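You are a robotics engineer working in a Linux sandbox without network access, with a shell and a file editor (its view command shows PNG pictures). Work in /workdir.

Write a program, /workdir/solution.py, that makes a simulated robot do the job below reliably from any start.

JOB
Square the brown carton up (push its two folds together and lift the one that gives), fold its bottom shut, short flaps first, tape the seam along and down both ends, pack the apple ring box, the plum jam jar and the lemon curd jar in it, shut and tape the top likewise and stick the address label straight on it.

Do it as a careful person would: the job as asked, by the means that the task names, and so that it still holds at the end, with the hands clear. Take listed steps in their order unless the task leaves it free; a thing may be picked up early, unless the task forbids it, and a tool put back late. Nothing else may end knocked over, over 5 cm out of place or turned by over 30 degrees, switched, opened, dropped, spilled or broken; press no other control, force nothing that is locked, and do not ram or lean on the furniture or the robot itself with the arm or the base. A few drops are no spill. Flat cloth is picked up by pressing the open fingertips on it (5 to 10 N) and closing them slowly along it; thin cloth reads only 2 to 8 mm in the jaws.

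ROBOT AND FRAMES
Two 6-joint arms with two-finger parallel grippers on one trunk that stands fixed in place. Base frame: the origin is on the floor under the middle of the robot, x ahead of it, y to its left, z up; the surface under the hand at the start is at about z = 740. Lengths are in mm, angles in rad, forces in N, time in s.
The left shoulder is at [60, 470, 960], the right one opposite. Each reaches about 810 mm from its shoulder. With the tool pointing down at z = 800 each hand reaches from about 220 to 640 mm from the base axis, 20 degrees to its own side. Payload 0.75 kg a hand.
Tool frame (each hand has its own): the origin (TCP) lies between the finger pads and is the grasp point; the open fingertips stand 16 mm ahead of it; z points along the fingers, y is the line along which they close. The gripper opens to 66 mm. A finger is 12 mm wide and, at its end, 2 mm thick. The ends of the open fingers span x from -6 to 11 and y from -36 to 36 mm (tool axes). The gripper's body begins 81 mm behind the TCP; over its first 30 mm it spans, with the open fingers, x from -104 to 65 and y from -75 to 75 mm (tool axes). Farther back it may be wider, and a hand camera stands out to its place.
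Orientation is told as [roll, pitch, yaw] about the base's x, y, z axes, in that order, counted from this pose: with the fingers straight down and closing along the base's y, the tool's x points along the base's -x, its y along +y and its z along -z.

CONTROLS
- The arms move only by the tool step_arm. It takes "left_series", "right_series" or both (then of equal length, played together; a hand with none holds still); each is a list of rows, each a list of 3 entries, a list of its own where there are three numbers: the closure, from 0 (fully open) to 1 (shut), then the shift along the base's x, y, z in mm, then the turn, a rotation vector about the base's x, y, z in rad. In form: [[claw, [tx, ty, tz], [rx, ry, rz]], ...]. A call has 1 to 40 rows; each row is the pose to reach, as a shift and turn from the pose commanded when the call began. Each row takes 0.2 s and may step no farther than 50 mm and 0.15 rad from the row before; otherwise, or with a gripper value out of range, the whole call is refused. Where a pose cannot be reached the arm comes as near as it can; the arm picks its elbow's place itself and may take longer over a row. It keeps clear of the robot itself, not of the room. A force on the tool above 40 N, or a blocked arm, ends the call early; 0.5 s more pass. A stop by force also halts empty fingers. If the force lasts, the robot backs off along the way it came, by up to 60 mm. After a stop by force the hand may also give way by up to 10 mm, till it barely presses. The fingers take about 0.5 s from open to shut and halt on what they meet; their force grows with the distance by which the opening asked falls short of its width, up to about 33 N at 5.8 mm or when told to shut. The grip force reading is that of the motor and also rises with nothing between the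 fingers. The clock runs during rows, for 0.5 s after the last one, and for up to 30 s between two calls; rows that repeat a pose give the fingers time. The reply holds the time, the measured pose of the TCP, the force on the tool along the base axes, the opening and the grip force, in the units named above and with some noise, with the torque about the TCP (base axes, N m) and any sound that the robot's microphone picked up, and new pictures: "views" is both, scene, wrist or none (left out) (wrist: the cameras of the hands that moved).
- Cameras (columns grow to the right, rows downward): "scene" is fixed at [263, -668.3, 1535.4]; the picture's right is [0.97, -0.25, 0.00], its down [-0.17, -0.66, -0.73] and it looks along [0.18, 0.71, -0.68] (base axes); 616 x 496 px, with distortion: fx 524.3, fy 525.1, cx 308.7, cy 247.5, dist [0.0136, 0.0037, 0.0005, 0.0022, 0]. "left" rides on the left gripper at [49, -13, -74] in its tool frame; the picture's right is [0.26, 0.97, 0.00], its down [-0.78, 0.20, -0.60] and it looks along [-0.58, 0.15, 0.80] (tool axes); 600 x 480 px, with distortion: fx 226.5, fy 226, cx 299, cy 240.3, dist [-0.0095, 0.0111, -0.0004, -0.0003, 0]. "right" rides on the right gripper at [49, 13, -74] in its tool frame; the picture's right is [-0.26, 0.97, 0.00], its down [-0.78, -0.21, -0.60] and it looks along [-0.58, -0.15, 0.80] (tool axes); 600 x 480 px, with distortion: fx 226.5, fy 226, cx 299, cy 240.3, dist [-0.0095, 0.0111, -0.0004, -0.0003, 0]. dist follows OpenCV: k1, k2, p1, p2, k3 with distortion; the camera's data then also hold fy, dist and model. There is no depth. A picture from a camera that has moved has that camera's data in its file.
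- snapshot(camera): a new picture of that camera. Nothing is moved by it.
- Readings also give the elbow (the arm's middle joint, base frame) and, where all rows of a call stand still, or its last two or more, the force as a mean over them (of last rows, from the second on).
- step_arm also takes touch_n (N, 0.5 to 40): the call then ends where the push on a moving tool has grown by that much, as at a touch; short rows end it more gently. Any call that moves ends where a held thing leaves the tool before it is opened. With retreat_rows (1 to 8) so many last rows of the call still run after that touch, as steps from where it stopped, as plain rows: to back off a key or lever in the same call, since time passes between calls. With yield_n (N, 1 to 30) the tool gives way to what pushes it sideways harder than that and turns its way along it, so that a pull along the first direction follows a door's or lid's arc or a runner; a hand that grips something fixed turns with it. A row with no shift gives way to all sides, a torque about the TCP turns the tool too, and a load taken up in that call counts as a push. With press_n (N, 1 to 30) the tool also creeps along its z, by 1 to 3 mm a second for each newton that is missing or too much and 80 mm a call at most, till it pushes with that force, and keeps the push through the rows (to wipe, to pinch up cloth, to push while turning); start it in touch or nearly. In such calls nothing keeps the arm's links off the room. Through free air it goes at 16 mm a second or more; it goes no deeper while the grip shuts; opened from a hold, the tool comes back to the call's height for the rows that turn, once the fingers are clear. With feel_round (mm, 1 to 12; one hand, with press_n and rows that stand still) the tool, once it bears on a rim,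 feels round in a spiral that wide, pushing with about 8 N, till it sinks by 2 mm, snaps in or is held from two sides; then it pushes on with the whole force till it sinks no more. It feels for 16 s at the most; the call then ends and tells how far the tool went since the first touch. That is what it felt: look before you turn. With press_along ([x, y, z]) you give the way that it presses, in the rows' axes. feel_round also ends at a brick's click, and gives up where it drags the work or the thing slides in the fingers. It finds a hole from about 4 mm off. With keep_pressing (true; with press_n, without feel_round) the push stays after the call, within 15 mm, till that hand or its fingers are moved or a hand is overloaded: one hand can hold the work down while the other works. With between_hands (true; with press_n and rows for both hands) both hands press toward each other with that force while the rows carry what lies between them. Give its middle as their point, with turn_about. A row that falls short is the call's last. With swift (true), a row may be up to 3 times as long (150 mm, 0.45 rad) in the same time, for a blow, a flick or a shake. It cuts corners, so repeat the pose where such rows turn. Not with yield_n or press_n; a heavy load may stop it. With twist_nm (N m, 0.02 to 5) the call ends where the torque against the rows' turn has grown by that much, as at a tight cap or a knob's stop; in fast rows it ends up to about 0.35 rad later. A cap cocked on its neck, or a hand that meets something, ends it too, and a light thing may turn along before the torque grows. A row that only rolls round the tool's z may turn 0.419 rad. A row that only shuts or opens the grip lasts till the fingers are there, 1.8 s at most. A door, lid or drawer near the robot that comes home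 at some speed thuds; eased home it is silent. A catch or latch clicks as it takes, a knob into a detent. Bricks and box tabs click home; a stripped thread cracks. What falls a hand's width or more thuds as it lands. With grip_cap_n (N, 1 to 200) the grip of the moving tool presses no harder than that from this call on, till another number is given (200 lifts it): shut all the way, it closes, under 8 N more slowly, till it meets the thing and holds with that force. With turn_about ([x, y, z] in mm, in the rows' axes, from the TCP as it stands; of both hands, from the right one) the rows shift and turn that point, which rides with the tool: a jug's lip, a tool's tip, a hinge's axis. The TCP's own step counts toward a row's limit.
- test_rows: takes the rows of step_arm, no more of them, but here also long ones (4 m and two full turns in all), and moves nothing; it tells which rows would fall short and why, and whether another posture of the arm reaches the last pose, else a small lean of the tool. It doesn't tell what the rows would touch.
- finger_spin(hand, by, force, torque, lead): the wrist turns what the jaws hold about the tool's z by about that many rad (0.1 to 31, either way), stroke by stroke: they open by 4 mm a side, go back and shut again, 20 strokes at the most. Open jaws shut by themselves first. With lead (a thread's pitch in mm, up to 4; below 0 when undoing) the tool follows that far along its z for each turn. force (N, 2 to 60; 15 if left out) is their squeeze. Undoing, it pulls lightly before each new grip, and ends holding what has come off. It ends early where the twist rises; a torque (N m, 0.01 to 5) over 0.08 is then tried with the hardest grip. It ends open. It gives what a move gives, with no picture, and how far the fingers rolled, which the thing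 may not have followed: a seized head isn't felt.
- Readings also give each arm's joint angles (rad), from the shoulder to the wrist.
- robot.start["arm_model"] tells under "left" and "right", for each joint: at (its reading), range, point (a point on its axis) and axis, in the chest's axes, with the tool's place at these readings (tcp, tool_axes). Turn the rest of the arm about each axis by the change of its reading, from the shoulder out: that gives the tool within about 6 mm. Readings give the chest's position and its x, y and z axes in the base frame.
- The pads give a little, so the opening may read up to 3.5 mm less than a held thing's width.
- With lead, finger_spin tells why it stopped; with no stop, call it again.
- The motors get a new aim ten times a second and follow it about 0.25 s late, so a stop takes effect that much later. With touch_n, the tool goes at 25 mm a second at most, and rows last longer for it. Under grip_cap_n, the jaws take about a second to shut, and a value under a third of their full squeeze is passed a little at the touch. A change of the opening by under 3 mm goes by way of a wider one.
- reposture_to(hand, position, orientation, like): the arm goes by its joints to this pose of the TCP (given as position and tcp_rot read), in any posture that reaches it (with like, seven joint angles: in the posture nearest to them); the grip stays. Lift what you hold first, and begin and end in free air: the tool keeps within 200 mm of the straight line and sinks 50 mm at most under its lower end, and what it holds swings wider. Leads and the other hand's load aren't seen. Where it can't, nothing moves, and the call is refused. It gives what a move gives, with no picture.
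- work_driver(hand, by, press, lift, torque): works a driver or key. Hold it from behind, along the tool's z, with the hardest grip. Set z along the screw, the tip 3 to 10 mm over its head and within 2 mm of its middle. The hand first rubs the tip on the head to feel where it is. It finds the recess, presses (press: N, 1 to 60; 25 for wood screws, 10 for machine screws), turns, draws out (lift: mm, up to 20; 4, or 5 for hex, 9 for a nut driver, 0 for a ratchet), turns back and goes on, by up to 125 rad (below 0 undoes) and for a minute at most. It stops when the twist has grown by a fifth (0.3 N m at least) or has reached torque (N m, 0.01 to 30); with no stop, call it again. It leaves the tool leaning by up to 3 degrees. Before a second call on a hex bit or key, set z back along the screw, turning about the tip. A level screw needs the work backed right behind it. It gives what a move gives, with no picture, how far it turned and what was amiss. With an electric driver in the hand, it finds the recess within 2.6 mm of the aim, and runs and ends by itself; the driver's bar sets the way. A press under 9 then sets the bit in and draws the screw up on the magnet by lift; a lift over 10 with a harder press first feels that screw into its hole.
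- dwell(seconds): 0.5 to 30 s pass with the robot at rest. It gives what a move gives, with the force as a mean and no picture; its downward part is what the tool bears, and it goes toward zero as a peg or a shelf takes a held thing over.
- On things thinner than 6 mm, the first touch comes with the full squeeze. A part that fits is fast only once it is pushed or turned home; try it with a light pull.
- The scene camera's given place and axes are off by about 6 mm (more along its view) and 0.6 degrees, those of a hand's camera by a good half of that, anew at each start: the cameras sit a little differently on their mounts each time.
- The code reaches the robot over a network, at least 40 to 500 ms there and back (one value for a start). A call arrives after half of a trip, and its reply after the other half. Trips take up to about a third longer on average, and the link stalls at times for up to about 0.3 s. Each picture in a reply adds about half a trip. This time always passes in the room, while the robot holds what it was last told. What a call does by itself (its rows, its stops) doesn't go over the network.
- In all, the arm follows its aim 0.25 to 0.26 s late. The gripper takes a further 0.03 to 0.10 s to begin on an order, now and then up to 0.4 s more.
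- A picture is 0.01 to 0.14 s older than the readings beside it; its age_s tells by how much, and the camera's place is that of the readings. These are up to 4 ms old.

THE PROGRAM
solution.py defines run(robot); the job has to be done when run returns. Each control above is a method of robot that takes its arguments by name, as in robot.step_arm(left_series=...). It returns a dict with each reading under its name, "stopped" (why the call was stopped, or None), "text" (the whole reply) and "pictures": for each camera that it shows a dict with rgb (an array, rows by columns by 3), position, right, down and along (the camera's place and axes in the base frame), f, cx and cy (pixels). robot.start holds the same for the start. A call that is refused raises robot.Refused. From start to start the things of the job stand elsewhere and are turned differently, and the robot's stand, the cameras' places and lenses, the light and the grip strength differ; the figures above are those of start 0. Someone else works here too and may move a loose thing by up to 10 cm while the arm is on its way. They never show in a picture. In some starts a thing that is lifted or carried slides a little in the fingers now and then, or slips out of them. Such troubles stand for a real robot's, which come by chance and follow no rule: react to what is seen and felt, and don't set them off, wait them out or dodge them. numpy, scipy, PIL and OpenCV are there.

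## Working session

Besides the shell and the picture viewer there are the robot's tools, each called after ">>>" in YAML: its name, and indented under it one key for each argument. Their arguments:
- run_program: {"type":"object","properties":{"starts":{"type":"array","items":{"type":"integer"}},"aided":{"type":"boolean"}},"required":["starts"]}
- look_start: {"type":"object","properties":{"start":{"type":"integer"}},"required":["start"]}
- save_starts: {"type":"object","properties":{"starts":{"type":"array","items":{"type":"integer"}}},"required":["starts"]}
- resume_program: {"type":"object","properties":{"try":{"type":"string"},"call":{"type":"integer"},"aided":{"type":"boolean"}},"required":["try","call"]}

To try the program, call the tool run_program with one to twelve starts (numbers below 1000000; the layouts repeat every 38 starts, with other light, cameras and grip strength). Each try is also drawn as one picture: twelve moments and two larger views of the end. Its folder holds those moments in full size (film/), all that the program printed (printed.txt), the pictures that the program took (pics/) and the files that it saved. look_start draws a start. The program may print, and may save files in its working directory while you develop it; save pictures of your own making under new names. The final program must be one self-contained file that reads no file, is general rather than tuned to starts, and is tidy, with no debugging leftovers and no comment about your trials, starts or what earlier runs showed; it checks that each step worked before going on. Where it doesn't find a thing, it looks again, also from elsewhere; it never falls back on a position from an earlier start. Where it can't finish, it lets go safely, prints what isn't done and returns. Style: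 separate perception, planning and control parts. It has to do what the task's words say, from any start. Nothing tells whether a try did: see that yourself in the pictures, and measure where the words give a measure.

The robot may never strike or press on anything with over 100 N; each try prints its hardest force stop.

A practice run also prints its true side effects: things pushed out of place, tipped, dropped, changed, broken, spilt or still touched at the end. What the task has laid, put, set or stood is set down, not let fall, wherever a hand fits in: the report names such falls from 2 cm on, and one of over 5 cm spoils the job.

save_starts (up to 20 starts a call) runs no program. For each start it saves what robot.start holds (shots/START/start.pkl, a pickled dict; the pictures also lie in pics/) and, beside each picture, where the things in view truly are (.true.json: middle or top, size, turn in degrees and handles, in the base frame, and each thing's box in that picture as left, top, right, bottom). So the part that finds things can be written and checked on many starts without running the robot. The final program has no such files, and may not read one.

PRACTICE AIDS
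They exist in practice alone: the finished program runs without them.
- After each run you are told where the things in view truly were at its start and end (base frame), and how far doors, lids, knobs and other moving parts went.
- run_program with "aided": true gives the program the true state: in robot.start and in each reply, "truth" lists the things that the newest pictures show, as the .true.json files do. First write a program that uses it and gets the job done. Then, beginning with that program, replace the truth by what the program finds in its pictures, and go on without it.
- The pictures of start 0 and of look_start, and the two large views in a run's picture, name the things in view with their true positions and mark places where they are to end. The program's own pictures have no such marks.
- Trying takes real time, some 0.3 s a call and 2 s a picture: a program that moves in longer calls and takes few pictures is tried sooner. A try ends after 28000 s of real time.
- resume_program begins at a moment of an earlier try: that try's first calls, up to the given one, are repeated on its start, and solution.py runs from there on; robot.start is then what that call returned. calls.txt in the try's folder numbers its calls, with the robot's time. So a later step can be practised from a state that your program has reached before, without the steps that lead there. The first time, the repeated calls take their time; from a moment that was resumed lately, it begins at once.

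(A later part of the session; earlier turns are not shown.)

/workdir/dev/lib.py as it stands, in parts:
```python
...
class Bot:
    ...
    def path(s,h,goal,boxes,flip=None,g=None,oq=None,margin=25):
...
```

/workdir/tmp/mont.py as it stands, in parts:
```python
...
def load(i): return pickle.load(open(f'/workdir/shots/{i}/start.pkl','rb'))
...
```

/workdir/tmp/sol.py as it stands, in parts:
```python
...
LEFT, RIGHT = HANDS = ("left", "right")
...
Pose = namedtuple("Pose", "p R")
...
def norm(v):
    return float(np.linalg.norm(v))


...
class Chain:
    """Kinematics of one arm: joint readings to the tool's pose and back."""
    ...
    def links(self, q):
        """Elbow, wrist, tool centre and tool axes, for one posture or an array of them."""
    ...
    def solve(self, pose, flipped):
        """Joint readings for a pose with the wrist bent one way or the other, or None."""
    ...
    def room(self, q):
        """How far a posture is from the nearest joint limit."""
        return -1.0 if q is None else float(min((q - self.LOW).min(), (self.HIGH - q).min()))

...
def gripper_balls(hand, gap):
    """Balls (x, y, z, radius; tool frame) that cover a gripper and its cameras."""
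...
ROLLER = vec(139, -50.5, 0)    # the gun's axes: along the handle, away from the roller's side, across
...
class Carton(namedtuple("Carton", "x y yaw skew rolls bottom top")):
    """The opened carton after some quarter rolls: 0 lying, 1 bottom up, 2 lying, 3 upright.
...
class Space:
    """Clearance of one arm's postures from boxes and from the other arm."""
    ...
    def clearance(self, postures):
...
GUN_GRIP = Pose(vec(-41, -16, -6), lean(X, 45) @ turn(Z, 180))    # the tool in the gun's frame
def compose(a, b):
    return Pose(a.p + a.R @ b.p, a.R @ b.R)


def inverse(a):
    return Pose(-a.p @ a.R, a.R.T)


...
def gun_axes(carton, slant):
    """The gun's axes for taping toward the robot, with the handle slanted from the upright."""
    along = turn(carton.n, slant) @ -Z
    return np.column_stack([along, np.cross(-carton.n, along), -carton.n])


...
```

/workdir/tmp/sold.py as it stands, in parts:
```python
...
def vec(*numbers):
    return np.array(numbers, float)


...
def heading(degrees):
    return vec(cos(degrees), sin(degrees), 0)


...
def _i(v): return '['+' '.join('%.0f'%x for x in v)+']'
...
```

```bash
cd /workdir; python3 - <<'E'
import sys; sys.path.insert(0,'tmp')
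import pickle, numpy as np
from sold import *
W=pickle.load(open('data/layouts.pkl','rb'))
for n in range(38):
    T,m=W[n]; c=T.get('brown carton')
    if not c: print(n,'?'); continue
    p=(vec(*c['centre'])+heading(c['yaw'])*80)
    print(n,_i(m[:2]) if 0 else np.round(m[:2]),np.round(p[:2]-m[:2]),round(c['yaw']),end=' | ' if n%3<2 else '\n')
f=open('runs/058_start10/views.pkl','rb')
while 1:
    try: x=pickle.load(f)
    except EOFError: break
    last=x
print(last[3]['blue tape gun']); print(last[3]['brown carton']); print(last[3]['left bottom flap']); print(last[3].keys())
E
```

```text
0 [ 448. -136.] [18. 42.] -89 | 1 [ 384. -180.] [-4.  1.] -94 | 2 [ 432. -200.] [ 13. -30.] -106
3 [ 440. -224.] [-12.   1.] -77 | 4 [ 432. -200.] [-63. -38.] -92 | 5 ?
6 [ 396. -252.] [-29.  -3.] -73 | 7 [ 452. -296.] [-30. -18.] -76 | 8 [ 440. -200.] [44. -3.] -107
9 [ 428. -152.] [-25. -11.] -101 | 10 [440. -92.] [-75. -22.] -100 | 11 [ 432. -200.] [-11. -10.] -78
12 [ 484. -256.] [-80.  12.] -90 | 13 [ 436. -192.] [-12. -20.] -119 | 14 [ 380. -144.] [-64. -35.] -86
15 ?
16 [ 488. -248.] [-14.  -4.] -85 | 17 [ 452. -200.] [ 46. -48.] -79
18 [ 500. -188.] [-43. -35.] -84 | 19 [ 440. -204.] [-19. -35.] -95 | 20 [ 384. -208.] [46.  6.] -107
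21 [ 452. -156.] [-36.   6.] -91 | 22 [ 476. -148.] [-7. 20.] -80 | 23 [ 544. -284.] [-22. -13.] -90
24 [380. -80.] [-15. -50.] -89 | 25 [ 500. -152.] [-18. -31.] -76 | 26 [ 400. -192.] [-63. -42.] -102
27 [444. -84.] [-68. -28.] -92 | 28 [ 428. -192.] [ 58. -67.] -66 | 29 [ 428. -208.] [-6. 11.] -90
30 ?
31 [ 492. -200.] [-27. -28.] -83 | 32 ?
33 [ 444. -232.] [-3.  4.] -76 | 34 [ 504. -152.] [-58.   1.] -76 | 35 [ 484. -152.] [ -2. -25.] -83
36 [ 492. -148.] [-77. -17.] -82 | 37 [ 444. -212.] [-38. -17.] -84 | {'name': 'blue tape gun', 'centre': [556.0, -161.0, 1097.0], 'size': [307.0, 125.0, 58.0], 'yaw': -12.0, 'tilt': 88, 'foot_top_z': [933.0, 1261.0], 'handles': [[520.0, -157.0, 1185.0]], 'seen': True}
{'name': 'brown carton', 'centre': [403.0, -79.0, 871.0], 'size': [210.0, 96.0, 4.0], 'yaw': 180.0, 'tilt': 90, 'foot_top_z': [823.0, 919.0], 'seen': True}
{'name': 'brown carton left bottom flap', 'centre': [465.0, -160.0, 915.0], 'handles': [[432.0, -184.0, 915.0]], 'moves': 'turns', 'axis': [-0.04, -1.0, 0.0], 'pivot': [506.0, -162.0, 915.0], 'now': 90.0, 'shut_open': [90.0, 0.0], 'seen': True}
dict_keys(['brown carton', 'apple ring box', 'inside', 'plum jam jar', 'lemon curd jar', 'address label', 'left wall', 'left bottom flap', 'front bottom flap', 'back wall', 'left top flap', 'back bottom flap', 'front top flap', 'right wall', 'right bottom flap', 'back top flap', 'blue tape gun', 'right top flap', 'label feeder', 'yellow t-shirt', 'leaflet'])
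```

```bash
cd /workdir; python3 - <<'E'
import sys; sys.path.insert(0,'tmp')
from sol import *
ch=Chain(RIGHT); ih=inverse(GUN_GRIP)
for c in (Carton(395,-130,0,0,1,'shut','open'),Carton(425,-85,0,0,3,'shut','shut')):
    print(c[:2],'slant',list(range(10,-61,-10)))
    for e,up in ((135,-45),(120,25),(95,12),(50,12),(0,12),(-50,12),(-100,12),(-130,10),(-130,-20),(-120,-46)):
        row=[]
        for s in range(10,-61,-10):
            R=gun_axes(c,s); p=compose(Pose(c.rim+c.e*e+Z*(2+up)-R@ROLLER,R),ih); q=ch.solve(p,False)
            row.append('      --      ' if q is None else '%4.0f%4.0f(%2.0f)'%(np.degrees(q[4]),np.degrees(q[3]),np.degrees(ch.room(q))))
        print('%4d %3d'%(e,up),' '.join(row))
E
```

```text
(395, -130) slant [10, 0, -10, -20, -30, -40, -50, -60]
 135 -45   87  45(18)   72  45(31)   59  46(40)   47  50(48)   35  59(54)   26  78(31)   22 113(-1)   28 146(29)
 120  25   95  45(19)   79  43(35)   66  42(46)   54  43(54)   41  47(60)   29  56(56)   19  80(26)   18 127(17)
  95  12   86  45(31)   74  44(41)   62  44(50)   50  45(58)   38  49(64)   26  61(52)   17  91(16)   19 141(30)
  50  12   79  46(42)   68  45(50)   57  44(58)   46  46(65)   34  49(68)   22  60(54)   13  98(11)   17 159(16)
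   0  12   73  47(51)   64  46(59)   53  45(66)   42  45(68)   30  47(60)   17  55(51)    6 111( 1)   16-172( 3)
 -50  12   69  48(57)   59  46(67)   49  45(68)   38  43(60)   26  41(53)   12  37(45)    3-117(38)   20-138(32)
-100  12   65  49(61)   55  46(67)   45  43(60)   34  38(53)   22  27(47)   11 -10(40)   14 -87(34)   29-112(29)
-130  10   62  49(64)   53  46(61)   43  41(55)   32  33(49)   20  14(44)   14 -36(38)   22 -84(33)   36-103(28)
-130 -20   58  52(63)   49  50(57)   38  46(51)   26  40(45)   14  21(39)   10 -63(34)   23-104(29)   39-114(25)
-120 -46   56  54(62)   46  53(56)   36  53(49)   23  51(43)    9  46(37)    7-115(31)   24-124(26)   42-126(23)
(425, -85) slant [10, 0, -10, -20, -30, -40, -50, -60]
 135 -45       --         69  44(15)   54  47(26)   41  54(34)   29  68(39)   22  98(12)   25 135(21)   35 158(17)
 120  25       --         74  43(22)   59  44(33)   46  47(41)   33  55(47)   22  74(38)   18 116(-0)   25 153(22)
  95  12   82  45(15)   67  44(28)   54  46(38)   42  50(45)   29  60(50)   20  85(27)   19 131(14)   28 161(14)
  50  12   73  47(29)   61  47(38)   49  48(45)   37  53(52)   25  65(54)   16  97(17)   19 147(28)   31 173( 2)
   0  12   66  49(39)   55  49(46)   44  51(53)   32  56(59)   20  70(51)   13 114( 3)   19 167( 8)   33-174( 1)
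 -50  12   60  51(47)   50  52(54)   39  53(60)   27  59(62)   15  75(49)   10 142(11)   20-171( 4)   36-160(15)
-100  12   55  54(54)   45  54(61)   34  55(61)   22  59(54)    9  79(47)    9-172( 3)   24-149(26)   40-145(30)
-130  10   52  55(58)   42  55(63)   31  56(56)   18  59(50)    5  83(43)   11-145(30)   27-137(34)   43-136(31)
-130 -20   49  59(55)   39  61(61)   28  65(54)   16  79(47)    8 142(-0)   18-159(16)   33-146(29)   49-141(30)
-120 -46   48  62(51)   38  66(57)   27  74(53)   17  96(36)   14 152(11)   23-168( 7)   38-154(21)   54-147(28)
```

```bash
cd /workdir; cat > tmp/scan_tape.py <<'E'
import sys; sys.path.insert(0,'tmp')
from sol import *
ch=Chain(RIGHT); ih=inverse(GUN_GRIP)
balls = np.array([(34, 10, 0, 58), (-130, -16, 0, 22), (-90, -16, 0, 22)],float); balls[:, :3] = ih.p + balls[:, :3] @ ih.R.T
sp=Space(ch,np.vstack([gripper_balls(RIGHT,22),balls]),[])
S=np.arange(4,-65,-4)
path=[(130,-45,-24,4),(130,25,-24,4)]+[(e,12,-56,4) for e in range(95,-106,-20)]+[(-125,14,-64,4),(-132,-10,-64,-52),(-118,-46,-64,-52),(-118,-46,-40,-40),(-145,-46,-44,-44)]
def best(c,show=False):
    prev=None
    for k,(e,up,lo,hi) in enumerate(path):
        cur={}
        for s in S[(S>=lo)&(S<=hi)]:
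            R=gun_axes(c,s); q=ch.solve(compose(Pose(c.rim+c.e*e+Z*(2+up)-R@ROLLER,R),ih),False)
            if q is None: continue
            w=ch.links(q)[1]
            v=min(np.degrees(q[4]),np.degrees(ch.room(q))+5,sp.clearance(q)[0]+5,(606-norm(w-ch.shoulder)))
            if prev is None: cur[s]=(v,q,[s]); continue
            o=[(min(v,pv),q,ps+[s]) for t,(pv,pq,ps) in prev.items() if abs(q[3]-pq[3])<.6 and (abs(s-t)<=12 or k>=len(path)-5 and abs(s-t)<=24)]
            if o: cur[s]=max(o,key=lambda x:(round(x[0]),sum(-abs(a+8) for a in x[2])))
        prev=cur
        if not cur: return -99,None
    b=max(prev.values(),key=lambda x:x[0]); return b[0],b[2]
if __name__=='__main__':
  for rolls in (1,3):
    for yaw in (-30,-15,0,15,30):
        print('rolls',rolls,'yaw',yaw,'y=-160..-20')
        for x in (370,395,420,445):
            print('  ',x,' '.join('%4.0f'%best(Carton(x,y,yaw,0,rolls,'shut','shut'))[0] for y in range(-160,-19,20)))
E
python3 tmp/scan_tape.py
```

```text
rolls 1 yaw -30 y=-160..-20
   370   29   29   29   29   30   31   31   32
   395   28   28   29   29   30   31   32   33
   420   28   28   29   30   31   31   32   33
   445   27   28   29   30   31   32   33   34
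rolls 1 yaw -15 y=-160..-20
   370   24   25   26   26   26   27   27   28
   395   23   23   23   24   25   26   27   28
   420   20   20   22   22   23   24   26   27
   445   17   17   20   20   22   23   24   26
rolls 1 yaw 0 y=-160..-20
   370    8   11   10    9   14   14   15   17
   395  -99  -99  -99  -99  -99    9    9   14
   420  -99  -99  -99  -99  -99    5    6    6
   445  -99  -99  -99  -99  -99  -99    5    6
rolls 1 yaw 15 y=-160..-20
   370  -99  -99  -99  -99  -99  -99  -99  -99
   395   -0  -99  -99  -99  -99  -99  -99  -99
   420   10   11  -99  -99  -99  -99  -99  -99
   445   10   13   11  -99  -99  -99  -99  -99
rolls 1 yaw 30 y=-160..-20
   370    7    6    7    9   12   12   11    4
   395    7    9   10   10   11    6  -99  -99
   420    5    7    8    4  -99  -99  -99  -99
   445    4  -99  -99  -99  -99  -99  -99  -99
rolls 3 yaw -30 y=-160..-20
   370    6    6    6    6    6    6    6    6
   395   11   11   13   14   15   16   17   18
   420   10   12   13   14   15   16   18   19
   445   10   11   13   14   16   17   19   21
rolls 3 yaw -15 y=-160..-20
   370    2    2    2    2    2    2    2    2
   395  -99    5    6    6    7    8   12   14
   420  -99  -99  -99  -99    5    9   10   13
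   445  -99  -99  -99    4    5    7   10   12
rolls 3 yaw 0 y=-160..-20
   370  -99  -99  -99  -99  -99  -99  -99  -99
   395  -99  -99  -99  -99  -99  -99  -99  -99
   420  -99  -99  -99  -99  -99  -99  -99  -99
   445  -99  -99  -99  -99  -99  -99  -99  -99
rolls 3 yaw 15 y=-160..-20
   370  -44  -25  -13   -2  -99  -99  -99  -99
   395  -27  -25   -8    6    9    5    0  -99
   420  -11   -9    2   14   15   16   11    7
   445    3   10   15   15   15   17   17   13
rolls 3 yaw 30 y=-160..-20
   370  -10   -8   -4    2    9   11   11   11
   395    2    8   10   10    9    9    8    8
   420   10    9    9    8    7    6  -99  -99
   445    8    7    7    6  -99  -99  -99  -99
```

```bash
cd /workdir; cat > tmp/st2.py <<'E'
import sys; sys.path.insert(0,'tmp')
from scan_tape import *
for c in (Carton(392,-125,-20,0,1,0,0),Carton(425,-60,-30,0,3,0,0),Carton(440,-50,-38,0,3,0,0)):
    print(c[:3],best(c),'slant',list(range(0,-61,-10)))
    for e,up in ((135,-45),(120,25),(50,12),(-50,12),(-100,12),(-130,10),(-130,-20),(-120,-46),(-145,-46)):
        row=[]
        for s in range(0,-61,-10):
            R=gun_axes(c,s); p=compose(Pose(c.rim+c.e*e+Z*(2+up)-R@ROLLER,R),ih); q=ch.solve(p,False)
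            row.append('       --        ' if q is None else '%3.0f%5.0f(%2.0f %3.0f)'%(np.degrees(q[4]),np.degrees(q[3]),np.degrees(ch.room(q)),sp.clearance(q)[0]))
        print('%4d %3d'%(e,up),' '.join(row))
E
python3 tmp/st2.py
```

```text
(392, -125, -20) (np.float64(26.110597249534564), [np.int64(0), np.int64(-8), np.int64(-8), np.int64(-8), np.int64(-8), np.int64(-8), np.int64(-8), np.int64(-8), np.int64(-8), np.int64(-8), np.int64(-8), np.int64(-16), np.int64(-24), np.int64(-32), np.int64(-52), np.int64(-52), np.int64(-40), np.int64(-44)]) slant [0, -10, -20, -30, -40, -50, -60]
 135 -45  52   46(48 215)  40   45(54 223)  28   46(59 198)  15   49(63 170)   3  109(15 145)  14 -155(20 124)  29 -150(25 107)
 120  25  59   41(53 222)  48   37(60 229)  36   32(65 219)  24   24(70 191)  12    4(65 165)   8  -82(58 141)  20 -124(51 120)
  50  12  50   42(63 224)  39   36(68 201)  29   26(69 178)  18    6(62 156)  13  -43(56 136)  19  -92(51 117)  31 -112(47 102)
 -50  12  40   37(67 174)  31   23(63 160)  24   -0(59 146)  23  -35(56 133)  28  -65(52 121)  37  -83(49 111)  48  -94(47 102)
-100  12  35   31(62 139)  29   11(60 141)  26  -18(57 138)  29  -46(55 130)  37  -67(53 123)  46  -80(51 117)  55  -88(50 112)
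-130  10  33   27(60 117)  28    2(58 121)  28  -27(56 123)  33  -51(55 124)  42  -67(54 123)  51  -78(53 122)  60  -85(52 119)
-130 -20  27   32(56  97)  21    3(54  99)  22  -34(52 100)  30  -60(51  99)  40  -74(50  98)  50  -83(50  95)  59  -89(50  91)
-120 -46  24   40(54  90)  16    9(51  90)  17  -39(49  89)  26  -69(48  87)  37  -82(47  84)  48  -89(47  80)  58  -94(47  74)
-145 -46  21   35(52  70)  16   -4(50  71)  20  -47(49  71)  30  -69(49  71)  41  -80(48  69)  51  -86(49  66)  61  -90(50  62)
(425, -60, -30) (np.float64(16.22467633522372), [np.int64(0), np.int64(-8), np.int64(-8), np.int64(-8), np.int64(-8), np.int64(-8), np.int64(-8), np.int64(-8), np.int64(-8), np.int64(-8), np.int64(-8), np.int64(-8), np.int64(-12), np.int64(-28), np.int64(-52), np.int64(-52), np.int64(-40), np.int64(-44)]) slant [0, -10, -20, -30, -40, -50, -60]
 135 -45  33   51(40 202)  22   48(44 209)  10   43(47 202)   3 -105(48 184)  16 -125(48 170)  29 -128(45 151)  42 -130(41 111)
 120  25  39   41(47 213)  29   32(51 219)  19   16(54 213)  12  -26(56 196)  15  -82(56 181)  25 -105(55 170)  37 -115(51 154)
  50  12  30   41(52 216)  21   26(56 202)  14   -8(58 189)  15  -60(58 179)  24  -88(57 154)  34 -100(54 125)  45 -107(50  98)
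 -50  12  21   30(59 171)  16   -5(60 168)  19  -44(60 161)  27  -68(59 138)  36  -80(56 114)  46  -88(52  87)  55  -93(46  59)
-100  12  17   17(60 129)  17  -23(61 127)  24  -52(60 124)  33  -67(58 119)  42  -76(54 110)  51  -83(49  86)  60  -88(44  59)
-130  10  16    6(60 104)  19  -32(60 102)  27  -55(59  99)  36  -67(56  95)  46  -74(52  90)  54  -80(47  84)  63  -85(41  57)
-130 -20  11    9(57  97)  15  -43(57  94)  24  -64(56  89)  34  -74(53  83)  44  -79(49  76)  54  -83(44  54)  62  -87(38  27)
-120 -46   7   25(54 103)  11  -56(55  91)  22  -75(53  79)  32  -81(50  66)  43  -85(46  52)  52  -87(41  28)  61  -90(35   1)
-145 -46   6    1(54  83)  14  -60(54  78)  24  -73(53  71)  35  -78(49  61)  45  -82(45  51)  55  -84(39  28)  63  -87(33   1)
(440, -50, -38) (np.float64(18.647998290434344), [np.int64(4), np.int64(-8), np.int64(-4), np.int64(-4), np.int64(-4), np.int64(-4), np.int64(-4), np.int64(-4), np.int64(-8), np.int64(-8), np.int64(-8), np.int64(-8), np.int64(-8), np.int64(-28), np.int64(-52), np.int64(-52), np.int64(-40), np.int64(-44)]) slant [0, -10, -20, -30, -40, -50, -60]
 135 -45  26   49(42 206)  15   37(45 211)   7  -10(47 200)  12  -87(47 188)  23 -105(46 180)  34 -111(43 150)  46 -115(38 111)
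 120  25  33   35(49 216)  24   20(52 221)  18   -9(54 213)  18  -48(55 201)  24  -77(54 192)  34  -93(51 184)  44 -102(47 160)
  50  12  24   31(53 214)  18    4(55 205)  18  -34(55 199)  24  -63(55 188)  32  -79(52 161)  42  -89(49 134)  51  -96(44 108)
 -50  12  18    8(56 182)  20  -26(56 178)  27  -50(55 165)  35  -64(52 144)  44  -73(49 119)  53  -79(44  91)  61  -85(39  63)
-100  12  18   -8(56 143)  24  -36(55 141)  32  -52(53 138)  41  -62(50 131)  50  -70(46 111)  58  -75(41  86)  66  -80(35  59)
-130  10  19  -17(55 120)  27  -40(54 118)  35  -53(51 115)  44  -62(48 112)  53  -68(43 107)  61  -73(38  84)  68  -78(32  57)
-130 -20  14  -23(52 114)  23  -48(51 111)  33  -59(49 104)  42  -66(45  93)  52  -71(40  78)  60  -75(35  54)  68  -80(29  27)
-120 -46  10  -27(50 109)  19  -56(49  98)  30  -66(47  86)  40  -71(43  72)  49  -75(38  52)  58  -78(33  28)  66  -82(26   1)
-145 -46  12  -37(49  95)  22  -57(48  86)  32  -64(45  76)  43  -69(41  64)  52  -73(36  52)  61  -76(31  28)  69  -79(24   1)
```

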